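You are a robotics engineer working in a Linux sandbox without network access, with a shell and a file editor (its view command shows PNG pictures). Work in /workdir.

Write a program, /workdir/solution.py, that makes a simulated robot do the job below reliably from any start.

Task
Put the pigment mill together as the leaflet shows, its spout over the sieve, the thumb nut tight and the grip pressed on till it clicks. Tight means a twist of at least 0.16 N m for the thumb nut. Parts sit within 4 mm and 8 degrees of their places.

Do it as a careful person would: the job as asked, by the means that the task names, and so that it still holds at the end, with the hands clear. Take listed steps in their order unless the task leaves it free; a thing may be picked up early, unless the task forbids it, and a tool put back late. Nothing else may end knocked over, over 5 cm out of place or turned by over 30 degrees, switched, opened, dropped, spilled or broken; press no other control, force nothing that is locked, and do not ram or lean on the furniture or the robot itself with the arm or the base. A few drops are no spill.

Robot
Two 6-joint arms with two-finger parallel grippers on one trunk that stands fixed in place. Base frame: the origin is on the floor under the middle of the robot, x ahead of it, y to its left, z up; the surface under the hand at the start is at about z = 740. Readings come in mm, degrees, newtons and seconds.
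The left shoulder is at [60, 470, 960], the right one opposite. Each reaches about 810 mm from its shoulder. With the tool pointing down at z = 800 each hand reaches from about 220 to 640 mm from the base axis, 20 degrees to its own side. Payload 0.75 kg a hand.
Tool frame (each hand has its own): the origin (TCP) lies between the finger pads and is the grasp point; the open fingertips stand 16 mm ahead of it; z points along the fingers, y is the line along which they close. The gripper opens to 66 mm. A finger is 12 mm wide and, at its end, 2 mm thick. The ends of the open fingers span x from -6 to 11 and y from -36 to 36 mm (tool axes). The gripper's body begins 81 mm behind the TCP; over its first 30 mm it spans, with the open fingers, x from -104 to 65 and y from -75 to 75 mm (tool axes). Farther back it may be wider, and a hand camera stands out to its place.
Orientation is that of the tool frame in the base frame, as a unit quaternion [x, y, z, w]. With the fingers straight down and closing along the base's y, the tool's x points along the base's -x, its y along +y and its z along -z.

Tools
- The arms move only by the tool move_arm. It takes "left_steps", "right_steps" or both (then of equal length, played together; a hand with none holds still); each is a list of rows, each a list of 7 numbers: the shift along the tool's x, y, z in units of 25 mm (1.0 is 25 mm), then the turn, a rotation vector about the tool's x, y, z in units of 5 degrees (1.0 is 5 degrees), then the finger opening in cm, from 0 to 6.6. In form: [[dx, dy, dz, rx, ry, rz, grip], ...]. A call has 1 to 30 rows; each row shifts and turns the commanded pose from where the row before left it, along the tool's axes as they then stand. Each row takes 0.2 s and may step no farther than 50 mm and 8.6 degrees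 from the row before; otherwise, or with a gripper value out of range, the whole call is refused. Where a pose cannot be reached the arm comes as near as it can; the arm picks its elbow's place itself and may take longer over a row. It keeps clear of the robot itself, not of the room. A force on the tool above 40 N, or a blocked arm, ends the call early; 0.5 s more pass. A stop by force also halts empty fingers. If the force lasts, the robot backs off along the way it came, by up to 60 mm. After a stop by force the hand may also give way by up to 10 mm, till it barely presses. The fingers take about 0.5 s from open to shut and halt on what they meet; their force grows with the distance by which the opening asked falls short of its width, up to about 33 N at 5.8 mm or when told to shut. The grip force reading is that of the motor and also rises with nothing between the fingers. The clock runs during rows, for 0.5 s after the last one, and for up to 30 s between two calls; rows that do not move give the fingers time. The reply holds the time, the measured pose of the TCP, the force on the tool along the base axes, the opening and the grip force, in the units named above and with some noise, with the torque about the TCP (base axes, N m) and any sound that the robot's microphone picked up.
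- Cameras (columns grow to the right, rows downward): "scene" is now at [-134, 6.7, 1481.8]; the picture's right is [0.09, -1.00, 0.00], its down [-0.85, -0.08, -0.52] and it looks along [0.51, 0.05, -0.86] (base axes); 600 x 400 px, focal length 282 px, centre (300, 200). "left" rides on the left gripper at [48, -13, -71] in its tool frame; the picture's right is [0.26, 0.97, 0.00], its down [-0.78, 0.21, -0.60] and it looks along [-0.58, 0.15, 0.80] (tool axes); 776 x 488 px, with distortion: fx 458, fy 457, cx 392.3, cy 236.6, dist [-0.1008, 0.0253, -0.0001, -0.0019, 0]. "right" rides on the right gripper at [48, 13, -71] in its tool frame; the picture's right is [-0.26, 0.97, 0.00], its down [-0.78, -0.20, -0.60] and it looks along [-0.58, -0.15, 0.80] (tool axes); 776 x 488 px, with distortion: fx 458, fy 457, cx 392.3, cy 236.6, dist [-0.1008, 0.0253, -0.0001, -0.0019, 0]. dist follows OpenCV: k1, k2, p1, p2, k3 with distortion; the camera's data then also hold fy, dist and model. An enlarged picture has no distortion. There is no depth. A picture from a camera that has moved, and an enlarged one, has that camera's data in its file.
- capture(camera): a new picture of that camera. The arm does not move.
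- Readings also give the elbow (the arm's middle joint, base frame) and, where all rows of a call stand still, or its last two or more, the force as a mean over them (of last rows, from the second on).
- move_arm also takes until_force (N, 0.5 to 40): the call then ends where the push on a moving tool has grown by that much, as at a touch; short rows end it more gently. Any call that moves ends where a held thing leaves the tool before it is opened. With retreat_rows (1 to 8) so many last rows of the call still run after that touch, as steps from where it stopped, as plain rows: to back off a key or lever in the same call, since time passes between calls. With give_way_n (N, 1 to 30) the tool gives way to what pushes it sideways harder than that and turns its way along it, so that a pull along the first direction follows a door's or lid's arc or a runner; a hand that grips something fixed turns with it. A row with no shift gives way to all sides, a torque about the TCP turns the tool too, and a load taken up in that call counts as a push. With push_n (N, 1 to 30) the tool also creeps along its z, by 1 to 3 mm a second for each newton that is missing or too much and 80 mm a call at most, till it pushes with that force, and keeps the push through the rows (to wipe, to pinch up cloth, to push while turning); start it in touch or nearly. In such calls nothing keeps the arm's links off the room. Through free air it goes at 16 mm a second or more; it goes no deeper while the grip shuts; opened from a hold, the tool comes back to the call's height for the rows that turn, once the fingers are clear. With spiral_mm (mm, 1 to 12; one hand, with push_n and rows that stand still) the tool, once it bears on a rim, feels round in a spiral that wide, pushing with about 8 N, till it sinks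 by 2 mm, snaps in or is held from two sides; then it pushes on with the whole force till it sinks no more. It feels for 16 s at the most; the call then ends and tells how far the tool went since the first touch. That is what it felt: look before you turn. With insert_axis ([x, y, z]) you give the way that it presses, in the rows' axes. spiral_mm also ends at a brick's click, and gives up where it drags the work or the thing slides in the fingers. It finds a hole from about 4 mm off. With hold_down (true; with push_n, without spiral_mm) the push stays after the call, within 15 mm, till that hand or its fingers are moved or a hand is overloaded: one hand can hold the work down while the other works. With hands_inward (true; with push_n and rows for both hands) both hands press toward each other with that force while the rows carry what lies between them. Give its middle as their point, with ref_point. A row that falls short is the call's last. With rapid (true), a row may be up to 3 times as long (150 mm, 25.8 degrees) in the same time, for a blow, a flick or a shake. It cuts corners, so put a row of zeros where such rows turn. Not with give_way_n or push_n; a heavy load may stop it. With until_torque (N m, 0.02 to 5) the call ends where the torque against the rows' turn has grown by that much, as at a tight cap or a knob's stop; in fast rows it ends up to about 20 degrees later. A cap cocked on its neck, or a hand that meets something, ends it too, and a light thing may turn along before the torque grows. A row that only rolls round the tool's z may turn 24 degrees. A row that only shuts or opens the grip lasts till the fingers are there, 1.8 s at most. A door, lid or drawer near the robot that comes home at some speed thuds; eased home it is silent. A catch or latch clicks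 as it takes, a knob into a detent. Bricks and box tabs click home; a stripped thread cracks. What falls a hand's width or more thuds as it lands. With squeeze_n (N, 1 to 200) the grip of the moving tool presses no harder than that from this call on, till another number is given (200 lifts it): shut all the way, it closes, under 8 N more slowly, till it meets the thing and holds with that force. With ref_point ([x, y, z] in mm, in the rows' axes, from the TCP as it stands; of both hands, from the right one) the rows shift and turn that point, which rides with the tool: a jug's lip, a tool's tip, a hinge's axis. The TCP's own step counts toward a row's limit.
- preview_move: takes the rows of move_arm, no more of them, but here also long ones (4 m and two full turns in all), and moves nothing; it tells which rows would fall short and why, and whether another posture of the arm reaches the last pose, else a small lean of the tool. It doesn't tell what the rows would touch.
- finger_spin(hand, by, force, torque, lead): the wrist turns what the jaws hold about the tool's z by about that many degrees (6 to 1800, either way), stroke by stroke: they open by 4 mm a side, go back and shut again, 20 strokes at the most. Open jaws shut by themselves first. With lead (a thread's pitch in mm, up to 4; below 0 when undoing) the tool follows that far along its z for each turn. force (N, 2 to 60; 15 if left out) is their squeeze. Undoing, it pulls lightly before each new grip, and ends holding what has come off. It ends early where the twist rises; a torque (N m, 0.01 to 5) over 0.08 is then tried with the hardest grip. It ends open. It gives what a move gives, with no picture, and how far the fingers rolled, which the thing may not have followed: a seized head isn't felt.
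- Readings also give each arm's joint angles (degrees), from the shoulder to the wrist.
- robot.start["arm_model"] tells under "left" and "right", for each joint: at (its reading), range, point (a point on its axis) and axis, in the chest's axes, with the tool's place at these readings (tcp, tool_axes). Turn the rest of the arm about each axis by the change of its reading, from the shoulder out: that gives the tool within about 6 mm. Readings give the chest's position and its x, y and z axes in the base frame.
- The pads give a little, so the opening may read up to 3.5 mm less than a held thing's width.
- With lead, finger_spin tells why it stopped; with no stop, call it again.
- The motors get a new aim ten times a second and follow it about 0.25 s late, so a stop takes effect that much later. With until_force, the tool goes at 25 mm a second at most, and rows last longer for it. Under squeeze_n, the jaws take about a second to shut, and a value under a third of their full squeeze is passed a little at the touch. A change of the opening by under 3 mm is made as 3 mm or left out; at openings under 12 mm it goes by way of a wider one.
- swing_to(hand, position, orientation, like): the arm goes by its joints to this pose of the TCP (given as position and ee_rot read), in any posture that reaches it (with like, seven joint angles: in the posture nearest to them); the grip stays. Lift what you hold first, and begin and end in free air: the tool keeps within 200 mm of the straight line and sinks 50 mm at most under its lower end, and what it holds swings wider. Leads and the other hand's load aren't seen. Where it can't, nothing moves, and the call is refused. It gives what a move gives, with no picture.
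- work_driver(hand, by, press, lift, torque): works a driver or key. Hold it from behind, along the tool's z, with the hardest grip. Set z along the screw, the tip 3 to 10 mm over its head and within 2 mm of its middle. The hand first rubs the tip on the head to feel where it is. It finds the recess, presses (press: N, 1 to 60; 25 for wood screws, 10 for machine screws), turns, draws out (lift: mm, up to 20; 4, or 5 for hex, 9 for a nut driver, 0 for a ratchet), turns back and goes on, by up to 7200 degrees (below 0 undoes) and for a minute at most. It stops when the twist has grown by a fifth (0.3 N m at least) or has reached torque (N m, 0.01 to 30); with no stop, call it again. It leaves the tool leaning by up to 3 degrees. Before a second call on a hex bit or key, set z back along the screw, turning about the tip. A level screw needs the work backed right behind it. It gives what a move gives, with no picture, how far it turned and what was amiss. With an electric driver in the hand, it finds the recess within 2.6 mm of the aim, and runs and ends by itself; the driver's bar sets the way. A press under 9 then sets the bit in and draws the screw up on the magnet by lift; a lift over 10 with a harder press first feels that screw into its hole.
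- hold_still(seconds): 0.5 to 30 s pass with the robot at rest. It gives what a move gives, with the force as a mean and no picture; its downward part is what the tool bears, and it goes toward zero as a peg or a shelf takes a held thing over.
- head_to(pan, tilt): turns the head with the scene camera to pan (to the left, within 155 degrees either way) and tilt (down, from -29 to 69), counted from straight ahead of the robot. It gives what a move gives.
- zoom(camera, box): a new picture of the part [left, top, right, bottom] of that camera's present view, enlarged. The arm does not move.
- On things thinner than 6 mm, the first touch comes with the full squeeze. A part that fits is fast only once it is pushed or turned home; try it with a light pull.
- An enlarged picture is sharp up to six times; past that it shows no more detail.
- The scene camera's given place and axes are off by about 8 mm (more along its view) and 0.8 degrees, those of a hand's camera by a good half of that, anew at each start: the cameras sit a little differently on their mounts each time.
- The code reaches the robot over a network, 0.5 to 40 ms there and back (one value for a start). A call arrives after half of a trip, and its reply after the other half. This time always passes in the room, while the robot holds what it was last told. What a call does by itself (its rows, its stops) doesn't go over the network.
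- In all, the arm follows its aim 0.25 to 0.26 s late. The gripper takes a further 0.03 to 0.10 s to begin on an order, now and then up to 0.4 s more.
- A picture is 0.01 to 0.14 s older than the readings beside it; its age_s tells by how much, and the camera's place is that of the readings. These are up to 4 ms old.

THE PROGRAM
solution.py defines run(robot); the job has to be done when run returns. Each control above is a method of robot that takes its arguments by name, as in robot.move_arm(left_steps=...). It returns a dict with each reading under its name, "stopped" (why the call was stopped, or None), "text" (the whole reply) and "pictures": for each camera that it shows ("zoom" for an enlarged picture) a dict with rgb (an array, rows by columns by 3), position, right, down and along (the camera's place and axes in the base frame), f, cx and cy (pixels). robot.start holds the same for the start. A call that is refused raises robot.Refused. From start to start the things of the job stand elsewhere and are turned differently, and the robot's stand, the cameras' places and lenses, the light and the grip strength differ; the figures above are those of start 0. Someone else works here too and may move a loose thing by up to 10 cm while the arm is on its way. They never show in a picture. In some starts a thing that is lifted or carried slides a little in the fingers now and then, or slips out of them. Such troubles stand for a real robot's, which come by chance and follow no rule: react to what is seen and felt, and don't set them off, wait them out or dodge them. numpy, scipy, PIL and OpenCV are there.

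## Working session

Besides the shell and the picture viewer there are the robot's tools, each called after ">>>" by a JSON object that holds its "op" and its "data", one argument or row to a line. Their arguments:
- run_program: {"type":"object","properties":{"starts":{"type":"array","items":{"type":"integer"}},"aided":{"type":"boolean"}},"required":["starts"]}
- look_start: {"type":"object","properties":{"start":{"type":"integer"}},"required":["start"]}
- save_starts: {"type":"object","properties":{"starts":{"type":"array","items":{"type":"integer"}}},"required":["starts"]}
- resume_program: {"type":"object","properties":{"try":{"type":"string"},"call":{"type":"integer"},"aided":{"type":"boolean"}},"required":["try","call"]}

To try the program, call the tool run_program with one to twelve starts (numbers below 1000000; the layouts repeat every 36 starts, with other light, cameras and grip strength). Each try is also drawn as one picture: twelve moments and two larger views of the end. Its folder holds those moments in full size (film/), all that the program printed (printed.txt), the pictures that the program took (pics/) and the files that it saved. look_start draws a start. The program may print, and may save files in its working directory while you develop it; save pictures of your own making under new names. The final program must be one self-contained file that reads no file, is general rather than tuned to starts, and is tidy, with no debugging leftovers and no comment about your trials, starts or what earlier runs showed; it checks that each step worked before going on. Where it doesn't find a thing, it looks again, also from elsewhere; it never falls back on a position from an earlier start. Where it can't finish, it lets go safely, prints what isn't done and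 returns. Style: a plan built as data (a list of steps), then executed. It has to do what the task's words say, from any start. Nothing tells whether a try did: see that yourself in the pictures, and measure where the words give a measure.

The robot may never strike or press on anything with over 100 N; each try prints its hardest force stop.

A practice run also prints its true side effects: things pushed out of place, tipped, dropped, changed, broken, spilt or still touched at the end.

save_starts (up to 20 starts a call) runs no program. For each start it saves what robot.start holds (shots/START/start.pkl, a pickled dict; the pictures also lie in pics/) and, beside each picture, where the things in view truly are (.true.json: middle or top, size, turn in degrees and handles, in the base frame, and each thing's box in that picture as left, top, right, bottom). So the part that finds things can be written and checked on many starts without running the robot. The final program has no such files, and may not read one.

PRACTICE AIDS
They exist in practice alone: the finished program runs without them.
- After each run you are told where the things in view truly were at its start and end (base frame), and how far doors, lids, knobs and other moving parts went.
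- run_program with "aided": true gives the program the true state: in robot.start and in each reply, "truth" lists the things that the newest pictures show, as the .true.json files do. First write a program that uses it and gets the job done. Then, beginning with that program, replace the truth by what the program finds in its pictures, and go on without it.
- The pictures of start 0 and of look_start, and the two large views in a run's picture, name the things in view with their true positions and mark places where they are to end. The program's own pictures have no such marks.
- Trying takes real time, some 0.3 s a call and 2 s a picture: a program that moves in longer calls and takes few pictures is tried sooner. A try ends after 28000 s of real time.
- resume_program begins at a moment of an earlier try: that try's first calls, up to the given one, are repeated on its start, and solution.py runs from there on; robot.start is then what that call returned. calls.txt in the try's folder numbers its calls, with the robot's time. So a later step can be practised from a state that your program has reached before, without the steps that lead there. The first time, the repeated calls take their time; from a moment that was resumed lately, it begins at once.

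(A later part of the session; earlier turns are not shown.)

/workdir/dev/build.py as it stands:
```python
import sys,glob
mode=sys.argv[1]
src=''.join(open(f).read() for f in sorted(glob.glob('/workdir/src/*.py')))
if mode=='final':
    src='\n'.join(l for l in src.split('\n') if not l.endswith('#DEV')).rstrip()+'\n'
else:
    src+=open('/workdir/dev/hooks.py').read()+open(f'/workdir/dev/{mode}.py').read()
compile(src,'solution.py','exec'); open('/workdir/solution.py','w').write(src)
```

```bash
cd /workdir && python3 dev/build.py final && wc solution.py && grep -n -i -E "DEV|log\(|dev_|checkpoint|truth|open\(|pickle|imwrite" solution.py; sed -n 1,500p solution.py
```

```text
  2363  14207 119408 solution.py
289:        self.tones = cv2.transform(np.log(cv2.GaussianBlur(np.float32(self.rgb) + 25, (0, 0), 0.7)), self.TONE_MIX)
import itertools
import re
from collections import namedtuple

import cv2
import numpy as np
from scipy.ndimage import maximum_filter, median_filter
from scipy.optimize import least_squares
from scipy.sparse.csgraph import dijkstra
from scipy.spatial import ConvexHull
from scipy.spatial.transform import Rotation

# ----------------------------------------------------------------------------
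# Poses: 4 x 4 matrices, lengths in mm, angles in degrees
# ----------------------------------------------------------------------------

UP = np.array([0.0, 0.0, 1.0])
norm = np.linalg.norm
inv = np.linalg.inv


def unit(v):
    return np.asarray(v, float) / max(norm(v), 1e-12)


def wrap(angle, period=360.0):
    return (angle + period / 2) % period - period / 2


def pose(p=(0, 0, 0), R=None):
    T = np.eye(4)
    T[:3, 3] = p
    if R is not None:
        T[:3, :3] = R
    return T


def shift(x=0.0, y=0.0, z=0.0):
    return pose((x, y, z))


def turn(vector):
    """Pure rotation by a rotation vector."""
    return pose(R=cv2.Rodrigues(np.radians(np.asarray(vector, float)))[0])


def rx(angle):
    return turn((angle, 0, 0))


def ry(angle):
    return turn((0, angle, 0))


def rz(angle):
    return turn((0, 0, angle))


def rotvec(R):
    return Rotation.from_matrix(R[:3, :3]).as_rotvec(degrees=True)


def apply(T, points):
    return np.asarray(points, float) @ T[:3, :3].T + T[:3, 3]


def nudge(T, step):
    """T shifted by step[:3] and turned about its own origin by step[3:], in outer axes."""
    return pose(T[:3, 3] + step[:3], turn(step[3:])[:3, :3] @ T[:3, :3])


def gap(A, B):
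    """The step that nudges A into B."""
    return np.r_[B[:3, 3] - A[:3, 3], rotvec(B[:3, :3] @ A[:3, :3].T)]


def lifted(T, height):
    return shift(z=height) @ T


def heading(v):
    return np.degrees(np.arctan2(v[1], v[0]))


def angle_between(a, b):
    return np.degrees(np.arccos(np.clip(unit(a) @ unit(b), -1, 1)))


def lean(T):
    return angle_between(T[:3, 2], UP)


def turn_onto(a, b):
    """The smallest rotation that takes direction a to direction b."""
    return turn(unit(np.cross(a, b)) * angle_between(a, b))


def twist(T):
    """A pose's turn about its z axis, once that is set upright."""
    return heading((turn_onto(T[:3, 2], UP) @ T)[:3, 0])


def polygon(radius, sides, phase=0.0):
    a = np.radians(phase) + np.arange(sides) * 2 * np.pi / sides
    return radius * np.c_[np.cos(a), np.sin(a)]


def rectangle(x0, x1, y0, y1):
    return np.array([[x0, y0], [x1, y0], [x1, y1], [x0, y1]], float)


def square(side):
    return rectangle(-side / 2, side / 2, -side / 2, side / 2)


def at_height(outline, z):
    return np.c_[outline, np.full(len(outline), float(z))]


def half_spaces(points):
    planes = ConvexHull(points).equations
    return planes[np.unique(planes.round(4) + 0.0, axis=0, return_index=True)[1]]


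class Shape:
    """A rigid thing: its visible edges and the convex pieces (less a hollow) that make it up."""

    SPACING = 0.6

    def __init__(self):
        self.points = np.zeros((0, 3))
        self.tangents = np.zeros((0, 3))
        self.weights = np.zeros(0)
        self.cones = []
        self.solids = []
        self.corners = np.zeros((0, 3))
        self.skin = np.zeros((0, 3))

    def _add(self, points, tangents, weight):
        self.points = np.vstack([self.points, points])
        self.tangents = np.vstack([self.tangents, tangents])
        self.weights = np.r_[self.weights, np.full(len(points), float(weight))]
        return self

    def line(self, a, b, weight=1.0):
        a, b = np.array(a, float), np.array(b, float)
        n = max(1, round(norm(b - a) / self.SPACING))
        t = (np.arange(n)[:, None] + 0.5) / n
        return self._add(a + t * (b - a), np.tile(unit(b - a), (n, 1)), weight)

    def loop(self, corners, weight=1.0):
        for a, b in zip(corners, np.roll(corners, -1, axis=0)):
            self.line(a, b, weight)
        return self

    def circle(self, radius, z, centre=(0, 0), weight=1.0):
        ring = polygon(1.0, max(12, round(2 * np.pi * radius / self.SPACING)))
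        return self._add(at_height(ring * radius + centre, z), at_height(ring[:, ::-1] * (-1, 1), 0), weight)

    def solid(self, corners, hollow=None):
        """A convex piece between two outlines with the same number of corners."""
        corners = np.asarray(corners, float)
        self.skin = np.vstack([self.skin, *np.linspace(*np.split(corners, 2), 5)])
        middle = (corners.min(0) + corners.max(0)) / 2
        self.solids.append((half_spaces(corners), None if hollow is None else half_spaces(hollow),
                            middle, norm(corners - middle, axis=1).max()))
        self.corners = np.vstack([self.corners, corners])
        return self

    def block(self, outline, z0, z1, hollow=None):
        return self.solid(np.vstack([at_height(outline, z0), at_height(outline, z1)]), hollow)

    def prism(self, outline, z0, z1, top=1.0, foot=1.0, sides=1.0, hollow=None):
        """An upright prism; top, foot and sides weigh its edges."""
        if top:
            self.loop(at_height(outline, z1), top)
        if foot:
            self.loop(at_height(outline, z0), foot)
        for corner in outline if sides else ():
            self.line((*corner, z0), (*corner, z1), sides)
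        return self.block(outline, z0, z1, hollow)

    def lathe(self, profile, rims, centre=(0, 0), hollow=None, weight=1.0):
        """A turned piece from (radius, z) pairs going up; rims weighs the circle at each pair."""
        for (radius, z), rim in zip(profile, rims):
            if rim:
                self.circle(radius, z, centre, rim)
        for (r0, z0), (r1, z1) in zip(profile, profile[1:]):
            if z1 > z0:
                if weight:
                    self.cones.append((np.array(centre, float), r0, z0, r1, z1, weight))
                self.solid(np.vstack([at_height(polygon(r0, 20) + centre, z0),
                                      at_height(polygon(r1, 20) + centre, z1)]), hollow)
        return self

    def edges(self, eye):
        """Edge points, tangents and weights for an eye given in the shape's own frame."""
        points, tangents, weights = [self.points], [self.tangents], [self.weights]
        for centre, r0, z0, r1, z1, weight in self.cones:
            out = eye[:2] - centre
            cosine = (r0 + (r1 - r0) / (z1 - z0) * (eye[2] - z0)) / max(norm(out), 1e-6)
            if abs(cosine) >= 1:
                continue
            n = max(1, round((z1 - z0) / self.SPACING))
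            t = (np.arange(n)[:, None] + 0.5) / n
            for side in (-1, 1):
                a = np.arctan2(out[1], out[0]) + side * np.arccos(cosine)
                d = np.array([np.cos(a), np.sin(a)])
                low, high = np.r_[centre + r0 * d, z0], np.r_[centre + r1 * d, z1]
                points.append(low + t * (high - low))
                tangents.append(np.tile(unit(high - low), (n, 1)))
                weights.append(np.full(n, weight))
        return np.vstack(points), np.vstack(tangents), np.concatenate(weights)

    def hides(self, eye, points, slack=0.35):
        """Which sight lines from the eye to the points pass through the shape (own frame)."""
        rays = points - eye
        length = norm(rays, axis=1)
        rays = rays / length[:, None]
        hidden = np.zeros(len(points), bool)

        def span(planes, d, grow):
            height = planes[:, :3] @ eye + planes[:, 3] - grow
            rate = d @ planes[:, :3].T
            rate[np.abs(rate) < 1e-9] = 1e-9
            t = -height / rate
            return np.where(rate < 0, t, -np.inf).max(1), np.where(rate > 0, t, np.inf).min(1)

        for planes, hollow, middle, radius in self.solids:
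            along = rays @ (middle - eye)
            near = np.flatnonzero(~hidden & (norm(middle - eye) ** 2 - along ** 2 < radius ** 2))
            if len(near):
                enter, leave = span(planes, rays[near], -slack)
                leave = np.minimum(leave, length[near])
                hit = (leave > enter) & (enter > 0)
                if hollow is not None:
                    first, last = span(hollow, rays[near], abs(slack))
                    hit &= (first > enter) | (last < leave)
                hidden[near] = hit
        return hidden

    def clearance(self, points):
        """A lower bound of each point's distance from the shape, below zero inside (own frame)."""
        least = np.full(len(points), np.inf)
        for planes, hollow, _, _ in self.solids:
            distance = (points @ planes[:, :3].T + planes[:, 3]).max(1)
            if hollow is not None:
                distance = np.maximum(distance, -(points @ hollow[:, :3].T + hollow[:, 3]).max(1))
            least = np.minimum(least, distance)
        return least


def bore(outline, z0, z1):
    return np.vstack([at_height(outline, z0), at_height(outline, z1)])


# ----------------------------------------------------------------------------
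# Seeing: shapes are fitted to the edges in pictures
# ----------------------------------------------------------------------------


class Frame:
    """A pose relative to a parent frame, with the shape that stands there."""

    def __init__(self, T, parent=None, shape=None):
        self.T, self.parent, self.shape = T.copy(), parent, shape

    @property
    def world(self):
        return self.T if self.parent is None else self.parent.world @ self.T

    def chain(self):
        return [self] + ([] if self.parent is None else self.parent.chain())


class View:
    """A picture, with the frame of the camera that took it."""

    BINS = 8
    TONE_MIX = np.float32([[0.33, 0.34, 0.33], [1.3, -1.3, 0], [0.6, 0.6, -1.2]])

    def __init__(self, picture, frame):
        self.frame = frame
        self.rgb = np.asarray(picture["rgb"])[..., :3]
        self.size = np.array(self.rgb.shape[1::-1])
        self.f = np.array([picture["f"], picture.get("fy", picture["f"])], float)
        self.centre = np.array([picture["cx"], picture["cy"]], float) - 0.5
        self.dist = np.array(picture["dist"], float) if picture.get("dist") is not None else np.zeros(5)
        self.tones = cv2.transform(np.log(cv2.GaussianBlur(np.float32(self.rgb) + 25, (0, 0), 0.7)), self.TONE_MIX)
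        self.maps = {}

    def pixels(self, points):
        """Pixel places of points in the world; far outside for those behind the camera."""
        p = apply(inv(self.frame.world), points)
        x, y = np.moveaxis(p[..., :2] / np.maximum(p[..., 2:], 1e-3), -1, 0)
        k1, k2, p1, p2, _ = self.dist
        r2 = np.minimum(x * x + y * y, 1.5)
        gain = 1 + k1 * r2 + k2 * r2 * r2
        return np.stack([x * gain + 2 * p1 * x * y + p2 * (r2 + 2 * x * x),
                         y * gain + p1 * (r2 + 2 * y * y) + 2 * p2 * x * y], -1) * self.f + self.centre

    def ray(self, pixel):
        camera = np.array([[self.f[0], 0, self.centre[0]], [0, self.f[1], self.centre[1]], [0, 0, 1]])
        xy = cv2.undistortPoints(np.array(pixel, float).reshape(1, 1, 2), camera, self.dist).ravel()
        return unit(self.frame.world[:3, :3] @ np.r_[xy, 1])

    def inside(self, pixels, border=3):
        return ((pixels > border) & (pixels < self.size - 1 - border)).all(-1)

    def sample(self, image, pixels):
        flat = np.float32(pixels).reshape(len(pixels), -1, 2)
        values = cv2.remap(image, flat, None, cv2.INTER_LINEAR, borderMode=cv2.BORDER_REPLICATE)
        return values.reshape(pixels.shape[:-1] + image.shape[2:])

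    def edge_maps(self, step):
        """Edge strength (0 to 1) in each direction, at one value for every step pixels."""
        if step not in self.maps:
            xx, yy, xy = np.zeros((3, *self.tones.shape[:2]), np.float32)
            for channel in range(3):
                tone = cv2.GaussianBlur(self.tones[..., channel], (0, 0), 0.6 if step <= 2 else 1.0)
                gx, gy = (cv2.Sobel(tone, cv2.CV_32F, *d, ksize=3, scale=1 / 8) for d in ((1, 0), (0, 1)))
                for total, a, b in ((xx, gx, gx), (yy, gy, gy), (xy, gx, gy)):
                    total += a * b
            floor = (0.022 if step <= 2 else 0.017) ** 2
            maps = []
            for a in np.arange(self.BINS, dtype=np.float32) * np.pi / self.BINS:
                across = xx * np.cos(a) ** 2 + yy * np.sin(a) ** 2 + xy * np.sin(2 * a)
                strength = np.maximum(4 * across - 3 * (xx + yy), 0) / (xx + yy + floor)
                if step > 2:
                    strength = cv2.dilate(strength, np.ones((3, 3), np.uint8) if step <= 4 else np.ones((5, 5), np.uint8))
                strength = cv2.GaussianBlur(strength, (0, 0), 0.4 * step)
                maps.append(np.ascontiguousarray(strength[::step, ::step]))
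            self.maps[step] = maps
        return self.maps[step]


def visible_from(eye, points, things, own=None):
    """Which points no thing hides; things other than own may ask for a margin."""
    clear = np.ones(len(points), bool)
    for thing in things:
        back = inv(thing.world)
        slack = 0.35 if thing is own else getattr(thing.shape, "slack", 0.35)
        clear[clear] = ~thing.shape.hides(apply(back, eye), apply(back, points[clear]), slack)
    return clear


def outline(view, body, others=(), spacing=5.0, most=400, border=3):
    """The body's visible edge samples: own points, pixels, normals in the picture, weights (shared where edges coincide)."""
    T = body.world
    own, tangents, weights = body.shape.edges(apply(inv(T), view.frame.world[:3, 3]))
    points = apply(T, own)
    pixels = view.pixels(points)
    run = view.pixels(points + tangents @ T[:3, :3].T * Shape.SPACING) - pixels
    length = norm(run, axis=1) * view.inside(pixels, border)
    spacing = max(spacing, length.sum() / (1.5 * most))
    walked = np.floor(np.cumsum(length) / spacing)
    keep = np.flatnonzero(np.diff(walked, prepend=0) > 0)
    keep = keep[visible_from(view.frame.world[:3, 3], points[keep], [body] + [o for o in others if o is not body], body)]
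    tangents, apart = run[keep] / length[keep, None], pixels[keep] - pixels[keep, None]
    along, across = np.einsum("ijk,ik->ij", apart, tangents), np.einsum("ijk,ik->ij", apart, tangents[:, ::-1] * (1, -1))
    crowd = (np.maximum(1 - np.abs(along) / spacing, 0) * (np.abs(across) < 1.5)).sum(1)
    return own[keep], pixels[keep], tangents[:, ::-1] * (1, -1), weights[keep] / crowd


def edge_peaks(view, pixels, normals, reach):
    """Along each normal: the offsets and the strengths (0 to 1) of the edges found."""
    offsets = np.arange(-reach - 2, reach + 2.1, 0.5)
    sideways = normals[:, ::-1] * (1, -1)
    grid = (pixels[:, None, None] + normals[:, None, None] * offsets[:, None, None]
            + sideways[:, None, None] * np.array([-2.0, -0.7, 0.7, 2.0])[:, None])
    tones = view.sample(view.tones, grid)
    profile = tones.mean(2)
    slope = norm(profile[:, 3:] - profile[:, :-3], axis=2) / 1.5
    skew = norm(tones[:, :, 3] - tones[:, :, 0], axis=2)[:, 2:-3] / 4
    left, middle, right = slope[:, :-2], slope[:, 1:-1], slope[:, 2:]
    peak = (middle > left) & (middle >= right)
    between = 0.25 * (left - right) / np.minimum(left - 2 * middle + right, -1e-9)
    strength = peak * middle ** 2 / (middle ** 2 + 0.022 ** 2 + 5 * skew ** 2)
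    best = np.argsort(-strength, axis=1)[:, :max(2, min(6, int(reach)))]
    places = offsets[2:-3] + 0.25 + np.clip(between, -0.25, 0.25)
    return np.take_along_axis(places, best, 1), np.take_along_axis(strength, best, 1)


def fit(pairs, spreads, things=(), reaches=(8, 4, 2), spacing=5.0, most=400):
    """Adjusts frames so that each (view, body) pair's edges match the picture.

    spreads tells for each frame how far it may be off: (mm, degrees), or six values.
    Returns each pair's share of matched edges and its count of samples."""
    loose, expected, size = list(spreads), [frame.T for frame in spreads], 6 * len(spreads)
    stiffness = np.concatenate([np.repeat(s, 6 // len(s)) for s in spreads.values()] + [[]]) ** -2.0
    scores = []
    for reach in reaches:
        terms = []
        for view, body in pairs:
            own, pixels, normals, weights = outline(view, body, things, spacing, most)
            if len(own) < 4:
                terms.append(None)
                continue
            points = apply(body.world, own)
            slope = np.stack([((view.pixels(points + 0.01 * d) - pixels) * normals).sum(1) for d in np.eye(3)], 1) * 100
            J = np.zeros((len(own), size))
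            for i, frame in enumerate(loose):
                sign = (frame in body.chain()) - (frame in view.frame.chain())
                axes = np.eye(3) if frame.parent is None else frame.parent.world[:3, :3]
                lever = np.radians(np.cross(points - frame.world[:3, 3], slope))
                J[:, 6 * i:6 * i + 6] = sign * np.c_[slope @ axes, lever @ axes]
            terms.append((J, weights, *edge_peaks(view, pixels, normals, reach)))
        drift = np.concatenate([gap(T, frame.T) for T, frame in zip(expected, loose)] + [[]])
        step = np.zeros(size)
        for width in np.geomspace(0.6 * reach, max(0.2 * reach, 0.55), 7):
            H, g, scores = np.diag(stiffness), -stiffness * drift, []
            for term in terms:
                if term is None:
                    scores.append((0.0, 0))
                    continue
                J, weights, places, strength = term
                miss = places - (J @ step)[:, None]
                pull = strength ** 2 * np.exp(-0.5 * (miss / width) ** 2)
                trust = weights[:, None] * pull / (pull.sum(1, keepdims=True) + 0.15) / (1.0 + width ** 2)
                H = H + J.T @ (J * trust.sum(1)[:, None])
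                g = g + J.T @ (trust * places).sum(1)
                match = (strength * np.exp(-0.5 * (miss / 1.0) ** 2)).max(1)
                scores.append((float(match @ weights / weights.sum()), len(J)))
            step = np.linalg.solve(H, g)
        for i, frame in enumerate(loose):
            frame.T = nudge(frame.T, step[6 * i:6 * i + 6])
    return scores


def normal_bins(normals):
    return np.round(np.arctan2(normals[:, 1], normals[:, 0]) / np.pi * View.BINS).astype(int) % View.BINS


def scan(pairs, frame, things, reaches, count):
    """The shifts of a frame, within these reaches along the three axes, at which the pairs' edges match best."""
    steps = np.stack(np.meshgrid(*(np.arange(-reach, reach + 0.1, 0.8) for reach in reaches), indexing="ij"), -1)
    scores = -3 * ((steps / reaches) ** 2).sum(-1)
    for view, body in pairs:
        sign = (frame in body.chain()) - (frame in view.frame.chain())
        if sign:
            own, _, normals, weights = outline(view, body, things, 10, 60)
            maps = np.pad(np.array(view.edge_maps(4)), ((0, 0), (0, 1), (0, 1)))
            cells = np.round(view.pixels(apply(body.world, own) + sign * steps[..., None, :]) / 4)
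            x, y = np.moveaxis(np.clip(cells, -1, np.array(maps.shape[:0:-1]) - 1).astype(int), -1, 0)
            scores += maps[normal_bins(normals), y, x] @ weights
    peaks = scores >= maximum_filter(scores, 3)
    return steps[peaks][np.argsort(-scores[peaks])[:count]]


def slide(view, pixels, normals, weights, reach, step):
    """Slides an outline over the picture: the edge scores for all shifts within reach pixels."""
    maps, n = view.edge_maps(step), int(np.ceil(reach / step))
    height, width = maps[0].shape
    total = np.zeros((2 * n + 1, 2 * n + 1), np.float32)
    for (x, y), b, w in zip((np.round(pixels / step).astype(int) - n).tolist(), normal_bins(normals).tolist(), weights.tolist()):
        x0, y0, x1, y1 = max(x, 0), max(y, 0), min(x + 2 * n + 1, width), min(y + 2 * n + 1, height)
        if x1 > x0 and y1 > y0:
            total[y0 - y:y1 - y, x0 - x:x1 - x] += w * maps[b][y0:y1, x0:x1]
    return total / max(weights.sum(), 1e-6)


def best_shifts(scores, step, count):
    """The highest local peaks of slide's result, as (score, shift in pixels)."""
    rows, columns = np.nonzero(scores >= cv2.dilate(scores, np.ones((5, 5), np.uint8)))
    order = np.argsort(-scores[rows, columns])[:count]
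    return [(float(scores[rows[i], columns[i]]), (np.array([columns[i], rows[i]]) - len(scores) // 2) * step)
            for i in order]


def matches(view, body, things, reach, step=4, count=1):
    """Where a body's outline fits best within reach pixels: (score, its middle pixel, shift) for each place."""
    _, pixels, normals, weights = outline(view, body, things, most=250, border=-reach / 2)
    if len(pixels) < 12:
        return []
    scores = slide(view, pixels, normals, weights, reach, step)
    return [(score, pixels.mean(0), offset) for score, offset in best_shifts(scores, step, count)]


def swing_camera(view, frame, middle, offset):
    """Turns a frame about the camera so that what was expected at a pixel lies at its offset place."""
    eye = pose(view.frame.world[:3, 3])
    frame.T = eye @ turn_onto(view.ray(middle + offset), view.ray(middle)) @ inv(eye) @ frame.T


def level_point(view, pixel, height):
    """The point at this height that a pixel shows."""
    eye, ray = view.frame.world[:3, 3], view.ray(pixel)
    return eye + ray * (height - eye[2]) / min(ray[2], -0.05)


def camera_pose(picture):
    R = np.c_[picture["right"], picture["down"], picture["along"]]
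    return pose(picture["position"], Rotation.from_matrix(R).as_matrix())


# ----------------------------------------------------------------------------
# The mill, its surroundings and the gripper. The stand's frame has its origin
# on the spindle at the board's top, and x toward the ring.
# ----------------------------------------------------------------------------
```

```bash
cd /workdir && sed -n 500,1040p solution.py
```

```text
TABLE_HEIGHT = 740.0
BOARD_THICKNESS = 12.0
BOARD = rectangle(-365, 435, -180, 120)
TABLE_FRONT = -245.0
RING = (88.3, 0.0)
PIN = (-78.6, 0.0)
SPINDLE_TOP = 167.0
PIN_TOP = 36.0
THREAD_START = 8.4
PITCH = 1.25
WIDE_OPEN = 66.0
CRANK_RESTS = ((241, 256, 38, 92, 0, 10), (339, 354, 38, 92, 0, 10))

# Brightness, redness and yellowness, as against the board. Shiny parts mirror other colours, too.
TABLE_TONE = (0.03, 0.165, 0.295)
TONES = {"cup": (0.05, -0.08, -0.14), "sieve": (-0.1, 0.11, 0.47), "pan": (-0.33, 0.43, 0.39),
         "bed stone": (-0.05, -0.08, -0.17), "runner stone": (-0.3, 0.46, 0.14), "crank": (-0.75, -0.08, -0.2),
         "collar": (-0.18, 0.15, 0.54), "thumb nut": (0.0, -0.08, -0.19), "grip": (-0.08, 0.225, 0.345)}
SHINE = {"sieve": 0.45, "thumb nut": 0.2}


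def box(x0, x1, y0, y1, z0, z1):
    return bore(rectangle(x0, x1, y0, y1), z0, z1)


def stand_shape():
    s = Shape().prism(rectangle(-54.6, 134.7, -54.5, 54.5), 0, 10.4, top=0.4, foot=0.4, sides=0)
    s.lathe([(31.1, 11.8), (31.1, 17.2)], [1, 1], RING, bore(polygon(26.05, 20) + RING, 0, 30))
    s.circle(26.05, 17.2, RING).circle(26.05, 11.8, RING)
    s.lathe([(34, 11.8), (19.25, 23), (19.25, 65.8), (32, 65.8), (32, 69.8)], [0.5, 1, 0, 1, 1])
    s.prism(square(16), 69.8, 97).loop(at_height(square(12), 100), 0.5)
    s.solid(np.vstack([at_height(square(16), 97), at_height(square(12), 100)]))
    return s.lathe([(3.68, 100), (3.68, 164.7), (2.6, SPINDLE_TOP)], [0, 0, 2], weight=2.5)


def bracket_shape():
    s = Shape()
    for (x, dx), dy in itertools.product(((-56.3, -1), (136.6, 1)), (-1, 1)):
        angle = (x, 56.25 * dy) + np.array([(10.1, 10.1), (-25, 10.1), (-25, 0), (0, 0), (0, -25), (10.1, -25)]) * (dx, dy)
        s.loop(at_height(angle, 6)).loop(at_height(angle, 0), 0.5)
        s.block(angle[[0, 1, 2, 3]], 0, 6).block(angle[[0, 3, 4, 5]], 0, 6)
    return s


def board_shape():
    return Shape().prism(BOARD, -BOARD_THICKNESS, 0, foot=0.5, sides=0)


def leaflet_shape(half_width=212.0):
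    """The leaning leaflet with the room behind it, from the middle of its lower edge."""
    sheet = np.array([(-half_width, 0, 1), (half_width, 0, 1), (half_width, 150, 265), (-half_width, 150, 265)])
    return Shape().loop(sheet).solid(np.vstack([sheet, sheet * (1, 0, 1) + (0, 195, 0)]))


def keep_out_shape():
    """The crank's rests, and room left to the clutter beside the board."""
    s = Shape().solid(box(*CRANK_RESTS[0])).solid(box(*CRANK_RESTS[1]))
    return s.solid(np.vstack([at_height(rectangle(-900, -435, -190, 200), -12), at_height(rectangle(-900, -490, -130, 140), 130)]))


def ground(points):
    """The height of what bears things at these points, all in the board's frame."""
    x, y, height = points[..., 0], points[..., 1], np.full(points.shape[:-1], -BOARD_THICKNESS)
    for x0, x1, y0, y1, _, top in ((*BOARD[:2, 0], *BOARD[1:3, 1], 0, 0), (-55, 135, -55, 55, 0, 11), *CRANK_RESTS):
        height[(x > x0 + 2) & (x < x1 - 2) & (y > y0 + 2) & (y < y1 - 2)] = top
    return height


def cup_shape():
    s = Shape().lathe([(25.25, 0), (25.25, 33.6)], [0.4, 1], hollow=bore(polygon(22, 20), 3.5, 60))
    return s.circle(22, 33.6).circle(22, 3.5, weight=0.2)


def sieve_shape():
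    s = Shape().lathe([(20.6, 0), (20.6, 7.1), (26.1, 7.1), (26.1, 20.1)], [1, 0, 1, 1], hollow=bore(polygon(22.6, 20), 9.2, 60))
    return s.circle(22.6, 20.1).circle(22.6, 9.3, weight=0.7)


PAN_CORNERS = np.linspace(14, 346, 19)


def pan_shape():
    s = Shape()
    arc = np.c_[np.cos(np.radians(PAN_CORNERS)), np.sin(np.radians(PAN_CORNERS))]
    for corners, weight in ((at_height(arc * 52.5, 22.95), 1), (at_height(arc * 49.25, 22.95), 0.6), (at_height(arc * 49.25, 5.1), 0.6),
                            (at_height(polygon(51.7, 72), 0)[3:-2], 0.8)):
        for a, b in zip(corners, corners[1:]):
            s.line(a, b, weight)
    for side in (-1, 1):
        outer, inner = 14.5 * side, 11.6 * side
        for y, z in ((outer, 0), (outer, 19.65), (inner, 19.65), (inner, 5.1)):
            s.line((52, y, z), (78.25, y, z), 1.6)
        s.line((78.25, outer, 0), (78.25, outer, 19.65)).line((78.25, inner, 5.1), (78.25, inner, 19.65))
    s.line((78.25, -14.5, 0), (78.25, 14.5, 0)).line((78.25, -11.6, 5.1), (78.25, 11.6, 5.1))
    s.solid(box(50, 78.25, -14.5, 14.5, 0, 19.65), box(0, 99, -11.6, 11.6, 5.1, 60))
    s.block(arc * 52.5, 0, 22.95, bore(arc * 49.25, 5.1, 60))
    return s.loop(at_height(square(17), 5.1), 1.5).loop(at_height(square(17), 0), 1.5)


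def bed_stone_shape():
    s = Shape().lathe([(29.1, 0), (29.1, 30.7), (28.05, 31.3)], [1, 1, 0.6])
    return s.loop(at_height(square(16.65), 31.3), 2.5).loop(at_height(square(16.65), 0), 1.5)


def runner_shape():
    s = Shape().lathe([(29.0, 0), (29.0, 23.95)], [1, 1]).circle(4.4, 0)
    return s.prism(square(23.6), 23.95, 33.85, foot=0.5, sides=0.5).loop(at_height(square(10), 33.85))


def crank_shape():
    s = Shape().prism(square(37.95), 0, 11.7, hollow=bore(square(25.2), -9, 30))
    s.loop(at_height(square(25.2), 11.7)).loop(at_height(square(25.2), 0))
    s.prism(rectangle(-88.4, -18.95, -9, 9), 0, 11.2)
    s.solid(box(18.95, 26, -9, 9, 0, 11.2))
    s.lathe([(15.95, 0), (15.95, 14.2), (10, 17.5)], [1, 0.4, 0], (39.6, 0))
    return s.lathe([(3.95, 11.2), (3.95, 33), (1.9, PIN_TOP)], [0, 0, 1], PIN, weight=2)


def collar_shape():
    return Shape().lathe([(17.12, 0), (17.12, 13.95)], [1, 1]).circle(4.4, 13.95).circle(4.4, 0)


def nut_shape():
    s = Shape().prism(polygon(16.3, 12), 5, 17.1, sides=0.15).circle(4.1, 17.1, weight=2.5).circle(4.1, 0, weight=2.5)
    return s.lathe([(9.3, 0), (9.3, 5)], [1, 0])


def grip_shape():
    return Shape().lathe([(11.1, 0), (11.15, 24), (13.6, 32.6), (13.55, 44.6), (7.85, 50.6)], [1, 0, 0, 0.4, 0.7]).circle(4.3, 0)


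BLADE_TIP = at_height(rectangle(-2.8, 7.1, 0, 1.75), 16)
BLADE_ROOT = at_height(rectangle(-21.2, 17.1, 5.1, 24.5), -35)
FINGER_ROOT = (-28, 23, 5, 30, -70, -30)


def finger_shape(side):
    """The finger on this side of the tool's y, measured from its pad."""
    tip, root = BLADE_TIP * (1, side, 1), BLADE_ROOT * (1, side, 1)
    s = Shape().line(tip[1], tip[0]).line(tip[0], root[0]).line(tip[1], tip[2]).line(tip[2], 0.2 * tip[2] + 0.8 * root[2])
    s.solid(np.vstack([tip, root])).solid(box(*FINGER_ROOT) * (1, side, 1))
    s.slack = -0.6
    return s


def hand_boxes(side):
    """The rail, the motor, the camera and the bracket opposite it, in the tool's frame."""
    return [(-26, 26, -76, 76, -100, -70), (-30, 30, -28, 28, -165, -100),
            (26, 68, 13 * side - 16, 13 * side + 16, -90, -60), (-112, -30, -30, 30, -150, -100)]


def skin(x0, x1, y0, y1, z0, z1, spacing=15):
    """Points spread over the faces of a box."""
    lines = [np.linspace(a, b, int(np.ceil((b - a) / spacing)) + 1) for a, b in ((x0, x1), (y0, y1), (z0, z1))]
    points = np.stack(np.meshgrid(*lines), -1).reshape(-1, 3)
    return points[((points == points.min(0)) | (points == points.max(0))).any(1)]


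def gripper_feelers(side, opening):
    """Points on the gripper, each with the room that it wants around it."""
    tip, root = (np.vstack([quad, (quad + np.roll(quad, 1, 0))[1::2] / 2]) for quad in (BLADE_TIP, BLADE_ROOT))
    finger = [np.c_[tip + t * (root - tip), np.full(6, 0.3 + 2.5 * t)] for t in (0, 0.12, 0.25, 0.45, 0.7, 1)]
    finger = np.vstack(finger + [np.insert(skin(*FINGER_ROOT, spacing=18), 3, 4, 1)]) + (0, opening / 2, 0, 0)
    hand = np.insert(np.vstack([skin(*b) for b in hand_boxes(side)]), 3, 8, 1)
    return np.vstack([finger, finger * (1, -1, 1, 1), hand])


def tool_turn(azimuth, tilt):
    """The tool pointing down, then tilted toward the azimuth with its camera underneath."""
    return rz(azimuth) @ ry(-tilt) @ ry(180)


def grasp_at(point, azimuth, tilt, pad):
    """The tool's pose with a point between its pads, pad mm beyond the tool's origin."""
    return shift(*point) @ tool_turn(azimuth, tilt) @ shift(-1.5, 0, -pad)


class Part(Frame):
    """A part of the mill, with its place on the stand and the ways to hold it.

    seat: its foot in the stand's frame. base: the part that locates it there, if not the stand.
    symmetry: the turn after which it is the same, 0 if round. play: how far it can sit off its seat (mm, degrees).
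    entry: how far above the seat it begins to fit closely; clear: where it is free of everything.
    holds: (point between the pads, tool azimuths, how far out on the fingers that point lies), the preferred first.
    width: between the pads."""

    def __init__(self, name, shape, mass, seat, base, symmetry, play, entry, clear, width, holds):
        super().__init__(np.eye(4), shape=shape)
        self.name, self.mass, self.seat, self.base = name, mass, shift(*seat), base
        self.symmetry, self.play, self.entry, self.clear = symmetry, play, entry, clear
        self.height = shape.corners[:, 2].max()
        self.radius = norm(shape.corners[:, :2], axis=1).max()
        self.girth = shape.corners[:, 1].max()
        self.middle = np.array([0, 0, self.height / 2])
        self.width, self.opening = width, min(width + 16, WIDE_OPEN)
        self.hold, _, self.pad = holds[0]
        self.found = self.fallen = self.on_mill = self.seated = False
        self.missed_at, self.taken_from, self.moves_left = [], None, 3
        grasps, kinds, costs = [], [], []
        for i, (point, azimuths, pad) in enumerate(holds):
            for azimuth, tilt in itertools.product(azimuths, np.arange(-135, 136, 7.5)):
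                grasps.append(grasp_at(point, azimuth, tilt, pad))
                kinds.append((i, tilt, azimuth % symmetry if symmetry else 0))
                costs.append(0.8 * (pad != self.pad or not np.isclose(norm(point), norm(self.hold))))
        self.grasps, self.grasp_costs = np.array(grasps), np.array(costs)
        self.kinds = np.unique(np.round(kinds, 3), axis=0, return_inverse=True)[1].ravel()

    @property
    def centre(self):
        return apply(self.world, self.middle)

    def discourage(self, grasp):
        """Makes grasps at about this tilt dearer, so that another try goes differently."""
        self.grasp_costs = self.grasp_costs + 0.3 * (norm(self.grasps[:, 2, :3] - grasp[2, :3], axis=1) < 0.2)

    def nearest(self, target):
        """The target, turned about its axis as far toward the part's present turn as its symmetry allows."""
        yaw = twist(inv(target) @ self.world)
        return target @ rz(round(yaw / self.symmetry) * self.symmetry if self.symmetry else yaw)


def mill_parts():
    facets = (PAN_CORNERS[2:-1] + PAN_CORNERS[1:-2]) / 2
    rim = [(apply(rz(a), (50.2, 0, 15)), (a - 90, a + 90), 9) for a in facets]

    def across(*places, azimuths=range(0, 360, 15)):
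        return [((0, 0, z), azimuths, pad) for z, pad in places]

    def spindle(z):
        return SPINDLE_TOP - z

    parts = [
        Part("cup", cup_shape(), 0.04, (*RING, 11.8), None, 0, (0.5, 1), 5.4, 5.4, 50.5, across((22, 4), (25, 10), (12, 10))),
        Part("sieve", sieve_shape(), 0.04, (*RING, 38.5), "cup", 0, (1.0, 1), 7.1, 7.1, 52, across((15, 10.5), (16.5, 13), (11, 12))),
        Part("pan", pan_shape(), 0.15, (0, 0, 70.1), None, 360, (0.3, 2), 29.9, spindle(70.1), 3.3, rim),
        Part("bed stone", bed_stone_shape(), 0.22, (0, 0, 75.7), None, 90, (0.25, 1), 24.3, spindle(75.7), 58, across((21, 4), (23, 10))),
        Part("runner stone", runner_shape(), 0.2, (0, 0, 107), None, 90, (0.4, 3), spindle(107), spindle(107), 58, across((15, 7), (17, 11))),
        Part("crank", crank_shape(), 0.15, (0, 0, 131.1), "runner stone", 360, (0.7, 3), 9.8, spindle(131.1), 38,
             [((x, 0, 9.5), (0, 180), 12) for x in (0, -9, 9)]),
        Part("collar", collar_shape(), 0.09, (0, 0, 143.1), None, 0, (0.35, 1), spindle(143.1), spindle(143.1), 34, across((9.5, 12), (11, 13.5))),
        Part("thumb nut", nut_shape(), 0.07, (0, 0, 157), None, 0, (0.2, 5), spindle(157), spindle(157), 31.5,
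             across((11.5, 10.5), (13, 13), (7.5, 13))),
        Part("grip", grip_shape(), 0.02, (*PIN, 142.8), "crank", 0, (0.7, 1), PIN_TOP - 11.7, PIN_TOP - 11.7, 22.2,
             across((15, 9), (15, 12), azimuths=range(0, 360, 10))),
    ]
    return {part.name: part for part in parts}


# ----------------------------------------------------------------------------
# The arms. Their joints are soft, have friction and read a little wrong, so
# each is led past its goal, and the readings are corrected by what the camera sees.
# ----------------------------------------------------------------------------

UPPER_ARM, FOREARM, HAND, ELBOW_SET = 305.85, 300.0, 199.7, 11.227
LOWEST = np.array([-80, -90, 26, -165, 14, -168.0])
HIGHEST = np.array([110, 66.5, 165, 165, 119, 168.0])
PARKED = np.array([0, -42, 115, 0, 105, 0.0])


class Trouble(Exception):
    """Something did not go as planned; the step may be tried again."""


def spins(axis, angles):
    R = np.zeros(np.shape(angles) + (3, 3))
    i, j = (axis + 1) % 3, (axis + 2) % 3
    R[..., axis, axis] = 1
    R[..., i, i] = R[..., j, j] = np.cos(np.radians(angles))
    R[..., j, i] = np.sin(np.radians(angles))
    R[..., i, j] = -R[..., j, i]
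    return R


def shoulder_of(side):
    return np.array([60, -470.0 * side, 960])


def forward(side, q):
    """The tool's pose, the elbow and the wrist for joint angles (any number of sets)."""
    q = np.moveaxis(np.asarray(q, float), -1, 0)
    waist = spins(2, side * q[0])
    elbow = shoulder_of(side) + (waist @ spins(1, q[1] + ELBOW_SET))[..., 2] * UPPER_ARM
    forearm = waist @ spins(1, q[1] + q[2])
    wrist = elbow + forearm[..., 2] * FOREARM
    T = np.zeros(q[0].shape + (4, 4))
    T[..., :3, :3] = forearm @ spins(2, side * q[3]) @ spins(1, q[4]) @ spins(2, side * q[5])
    T[..., :3, 3], T[..., 3, 3] = wrist + T[..., :3, 2] * HAND, 1
    return T, elbow, wrist


def backward(side, T):
    """Joint angles for tool poses; the elbow is straight where they are out of reach."""
    x, y, z = np.moveaxis(T[..., :3, 3] - T[..., :3, 2] * HAND - shoulder_of(side), -1, 0)
    span = np.sqrt(x * x + y * y + z * z)
    waist, slope = np.degrees(np.arctan2(y, x)), np.degrees(np.arctan2(np.hypot(x, y), z))
    upper, lower = (np.degrees(np.arccos(np.clip((a * a + span * span - b * b) / (2 * a * span), -1, 1)))
                    for a, b in ((UPPER_ARM, FOREARM), (FOREARM, UPPER_ARM)))
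    M = np.swapaxes(spins(2, waist) @ spins(1, slope + lower), -1, -2) @ T[..., :3, :3]
    wrist = np.degrees([side * np.arctan2(M[..., 1, 2], M[..., 0, 2]), np.arccos(np.clip(M[..., 2, 2], -1, 1)),
                        side * np.arctan2(M[..., 2, 1], -M[..., 2, 0])])
    return np.stack([side * waist, slope - upper - ELBOW_SET, upper + lower + ELBOW_SET, *wrist], -1)


def strain(q):
    """How awkward postures are: near a joint's end, stretched, or with a straight wrist."""
    room = np.minimum(q - LOWEST, HIGHEST - q)
    cost = (np.maximum(1 - room / (15, 11.5, 43, 40, 16, 30), 0) ** 2) @ (2, 4, 4.7, 2, 2, 2)
    return np.where(room.min(-1) < 0, np.inf, cost)


def within_reach(q):
    return (q > LOWEST - (5, 5, 7, 5, 8, 4)).all() and (q < HIGHEST + 3.5).all()


def eased(count):
    """Shares of a way for so many rows, starting and ending slowly."""
    speed = np.minimum(np.minimum(np.arange(count) + 0.5, count - 0.5 - np.arange(count)), 3)
    return np.cumsum(speed) / speed.sum()


class Arm:
    # Each joint's lag in degrees: a fixed share and a share for each metre of the lever that gravity has on it.
    SAG = np.array([[0, 0.04, -0.1, 0.15, -0.06, 0], [0, -2.5, -1.1, -3.0, -2.5, 0]])
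    FRICTION = np.array([[0.26, -0.15, 0.1, 0.14, 0.1, 0.36], [0, 1.73, 1.0, 0, 0, 0]])
    SAG_PER_KG = np.array([0, -2.75, -2.9, -8.5, -3.3, 0])
    CALIBRATION_SPREAD = np.r_[[3.0] * 6, [1.5] * 3, [0.3] * 3, 10, 10, 4, 0.3, 0.3, 0.6]

    def __init__(self, link, name):
        self.link, self.name, self.side = link, name, -1 if name == "left" else 1
        self.calibration, self.sightings, self.trim = np.zeros(18), [], np.eye(4)
        self.tool = Frame(np.eye(4), shape=Shape())
        for limits in hand_boxes(self.side):
            self.tool.shape.solid(box(*limits))
        self.fingers = [Frame(np.eye(4), parent=self.tool, shape=finger_shape(side)) for side in (-1, 1)]
        self.limb = Shape().solid(box(-38, 38, -38, 38, -40, 335))
        self.held, self.opening, self.push = None, WIDE_OPEN, 0.0
        self.way, self.extra = np.zeros(6), np.zeros((2, 6))
        self.read(link.robot.start)
        self.aim = forward(self.side, self.q)[0]
        picture = link.robot.start["pictures"][name]
        self.camera = Frame(inv(self.aim) @ camera_pose(picture), parent=self.tool)
        self.lens = View(picture, self.camera)

    def read(self, reply):
        """Takes in the readings, using the tool's pose to refine the joint angles."""
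        q = np.delete(reply[self.name + "_joint angles"], 2)
        told = pose(reply[self.name + "_position"], Rotation.from_quat(reply[self.name + "_ee_rot"]).as_matrix())
        poses = forward(self.side, q + 0.01 * np.eye(7, 6, -1))[0]
        weights = np.repeat([0.6, 1.0], 3)
        J = np.array([gap(poses[0], T) for T in poses[1:]]).T * 100 * weights[:, None]
        self.q = q + np.linalg.solve(J.T @ J + np.eye(6), J.T @ (gap(poses[0], told) * weights))
        self.width = reply[self.name + "_width"]
        self.tool.T = self.tool_at(self.q)
        for finger, side in zip(self.fingers, (-1, 1)):
            finger.T = shift(y=side * self.width / 2)

    def corrections(self, calibration=None):
        c = self.calibration if calibration is None else calibration
        shoulder = pose(shoulder_of(self.side))
        return nudge(shoulder, c[12:]) @ inv(shoulder), c[:6], nudge(np.eye(4), c[6:12])

    def tool_at(self, q):
        """Where the tool truly is when the joints read q."""
        base, offsets, tip = self.corrections()
        return self.trim @ base @ forward(self.side, q + offsets)[0] @ tip

    def joints_for(self, T):
        base, offsets, tip = self.corrections()
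        return backward(self.side, inv(self.trim @ base) @ T @ inv(tip)) - offsets

    def calibrate(self, seen, focus):
        """Learns from the tool's pose as seen against something at the focus."""
        self.sightings.append((self.q, seen, pose(focus)))

        def misses(calibration):
            base, offsets, tip = self.corrections(calibration)
            tools = base @ forward(self.side, np.array([s[0] for s in self.sightings]) + offsets)[0] @ tip
            gaps = [gap(mark, T @ inv(true) @ mark) for T, (_, true, mark) in zip(tools, self.sightings)]
            return np.r_[np.ravel(np.array(gaps) / np.repeat([0.5, 0.15], 3)), calibration / self.CALIBRATION_SPREAD]

        result = least_squares(misses, self.calibration, loss="soft_l1", f_scale=2, x_scale=self.CALIBRATION_SPREAD, ftol=1e-4)
        self.calibration, self.trim = result.x, np.eye(4)
        self.tool.T = self.tool_at(self.q)

    def set_trim(self, seen):
        """Makes the model agree with the tool's pose as seen, for the small moves that follow."""
        self.trim = seen @ inv(self.tool_at(self.q)) @ self.trim
        self.tool.T = self.tool_at(self.q)

    def feelers(self, q, opening, load=None):
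        """Points on the arm and on a load (given in the tool's frame) for each posture, with their radii."""
        q = np.atleast_2d(q)
        tools = self.tool_at(q)
        own = gripper_feelers(self.side, opening)
        if load is not None:
            own = np.vstack([own, np.insert(load, 3, 1.0, 1)])
        _, elbow, wrist = forward(self.side, q + self.calibration[:6])
        joints = (np.broadcast_to(shoulder_of(self.side), elbow.shape), elbow, wrist)
        limbs = [a + t * (b - a) for a, b in zip(joints, joints[1:]) for t in np.linspace(0.25, 1, 7)]
        points = own[:, :3] @ np.swapaxes(tools[:, :3, :3], 1, 2) + tools[:, None, :3, 3]
        return np.concatenate([points, np.stack(limbs, 1)], 1), np.r_[own[:, 3], np.full(len(limbs), 52.0)]

    def bodies(self, q=None):
        """The arm as solid things, as it stands or at joint angles q."""
        _, elbow, wrist = forward(self.side, (self.q if q is None else q) + self.calibration[:6])
        limbs = [Frame(pose(a) @ turn_onto(UP, b - a), shape=self.limb) for a, b in ((shoulder_of(self.side), elbow), (elbow, wrist))]
        if q is None:
            return [self.tool, *self.fingers, *limbs]
        tool = Frame(self.tool_at(q), shape=self.tool.shape)
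        return [tool, *(Frame(f.T, parent=tool, shape=f.shape) for f in self.fingers), *limbs]

    def lead(self, q):
        """How far the command has to run ahead for the joints to slide on at q."""
        heights = forward(self.side, q + np.eye(7, 6, -1))[0][:, 2, 3]
        lever = (heights[0] - heights[1:]) / np.radians(1000)
        sag = self.SAG[0] + lever * (self.SAG[1] + self.SAG_PER_KG * ((self.held.mass if self.held else 0) - self.push / 9.8))
        friction = np.maximum(self.FRICTION[0] + np.abs(lever) * self.FRICTION[1], 0.1)
        return sag + friction * self.way + self.extra[0] + (self.extra[1] - self.extra[0]) * (self.way + 1) / 2

    def rows_to(self, target):
        """The rows that take the commanded pose to the target."""
        step = gap(self.aim, target)
        count = int(max(norm(step[:3]) / 48, norm(step[3:]) / 8.3)) + 1
        rows, start = [], self.aim
        for i in range(1, count + 1):
            relative = inv(self.aim) @ nudge(start, step * i / count)
            row = np.round(np.r_[relative[:3, 3] / 25, rotvec(relative) / 5], 2)
            rows.append(row.tolist() + [round(float(self.opening) / 10, 2)])
            self.aim = self.aim @ nudge(np.eye(4), row * np.repeat([25, 5], 3))
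        return rows

    def follow(self, path, rest=0, learn=True, **options):
        """Runs the joints through the path, one entry a row, then rests for some rows."""
        if not all(within_reach(q) for q in path[-1:]):
            raise Trouble(f"the {self.name} arm cannot reach that")
        rows, last = [], self.q
        for q in path:
            self.way = np.clip(self.way + (q - last) / 0.04, -1, 1)
            rows += self.rows_to(forward(self.side, q + self.lead(q))[0])
            last = q
        rows += [[0.0] * 6 + [float(self.opening) / 10]] * rest
        for i in range(0, len(rows), 30):
            reply = self.link.call("move_arm", **{self.name + "_steps": rows[i:i + 30]}, **options)
            if reply["stopped"] and "until_torque" in options:
                return reply
            if reply["stopped"]:
                self.take_stock()
                raise Trouble(f"the {self.name} arm was stopped: {reply['stopped']}")
        miss = last - self.q
        if np.abs(miss).max() > 4:
            self.take_stock()
            raise Trouble(f"the {self.name} arm fell short")
        if learn and len(path):
            self.extra += np.clip(miss, -0.5, 0.5) * (np.abs(self.way) == 1) * (0.16 + 0.08 * np.outer((-1, 1), self.way))
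        return reply

    def take_stock(self):
        """Sets the commanded pose to where the arm is."""
        self.way, self.push = np.zeros(6), 0.0
        self.aim = forward(self.side, self.q + self.lead(self.q))[0]
        try:
            self.link.call("swing_to", hand=self.name, position=self.aim[:3, 3].tolist(), like=np.insert(self.q, 2, 0).tolist(),
                           orientation=Rotation.from_matrix(self.aim[:3, :3]).as_quat().tolist())
        except Trouble:
            self.link.call("hold_still", seconds=0.5)

    def run(self, corners, pace=1.0, rest=2):
        """Goes through joint postures, easing into each."""
        path, last = [], self.q
        for q in corners:
            tools = self.tool_at(np.linspace(last, q, 9))
            steps = np.array([gap(a, b) for a, b in zip(tools, tools[1:])]) * 8
            rows = max(norm(steps[:, :3], axis=1).max() / 36, norm(steps[:, 3:], axis=1).max() / 7.5, np.abs(q - last).max() / 9)
            path += [last + t * (q - last) for t in eased(int(rows / pace) + 3)]
            last = q
        self.follow(path, rest)

    def line(self, target, step=8.0, rest=1, learn=True, **options):
        """Goes straight to a tool pose, by at most step mm a row."""
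        start = self.tool_at(self.q)
        way = gap(start, target)
        count = int(max(norm(way[:3]) / step, norm(way[3:]) / (0.4 * step))) + 2
        path = self.joints_for(np.array([nudge(start, way * t) for t in eased(count)]))
        return self.follow(path, rest, learn, **options)

    def settle(self, target, within=0.7, tries=4, step=8.0):
        """Goes straight to a tool pose in free air and corrects what is left."""
        for _ in range(tries):
            self.line(target, step)
            miss = gap(self.tool.T, target)
            if norm(miss[:3]) < within and norm(miss[3:]) < within:
                break

    def grip(self, opening, rest=1, **options):
        self.opening = opening
        return self.follow([], rest, **options)

    def look(self):
        return View(self.link.picture(self.name), self.camera)

    def close_up(self, target, radius):
        """An enlarged picture of the ball of this radius around the target."""
        size = self.lens.size
        half = min(radius * self.lens.f[0] / norm(target - self.camera.world[:3, 3]) / size[1], 0.5) * size
        middle = np.clip(self.lens.pixels(target), half, size - half)
        return View(self.link.picture(self.name, np.r_[middle - half, middle + half]), self.camera)


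class Link:
    """The way to the robot; it hands each reply's readings to the arms."""

    def __init__(self, robot):
        self.robot = robot
        self.arms = [Arm(self, name) for name in ("left", "right")]
        self.clicks = 0

    def call(self, control, **arguments):
        try:
            reply = getattr(self.robot, control)(**arguments)
        except self.robot.Refused as refusal:
            raise Trouble(f"{control} was refused: {refusal}") from refusal
        if "left_position" in reply:
            for arm in self.arms:
                arm.read(reply)
        self.clicks += bool(re.search("heard.*(click|snap)", reply["text"]))
        return reply

    def picture(self, camera, box=None):
        if box is None:
            return self.call("capture", camera=camera)["pictures"][camera]
        return self.call("zoom", camera=camera, box=[float(v) for v in box])["pictures"]["zoom"]


# ----------------------------------------------------------------------------
# Planning: grasps, places to look from and ways that touch nothing
# ----------------------------------------------------------------------------

BACK_OFF = 55.0
LIFT = 35.0
DETOUR = 4.0
```

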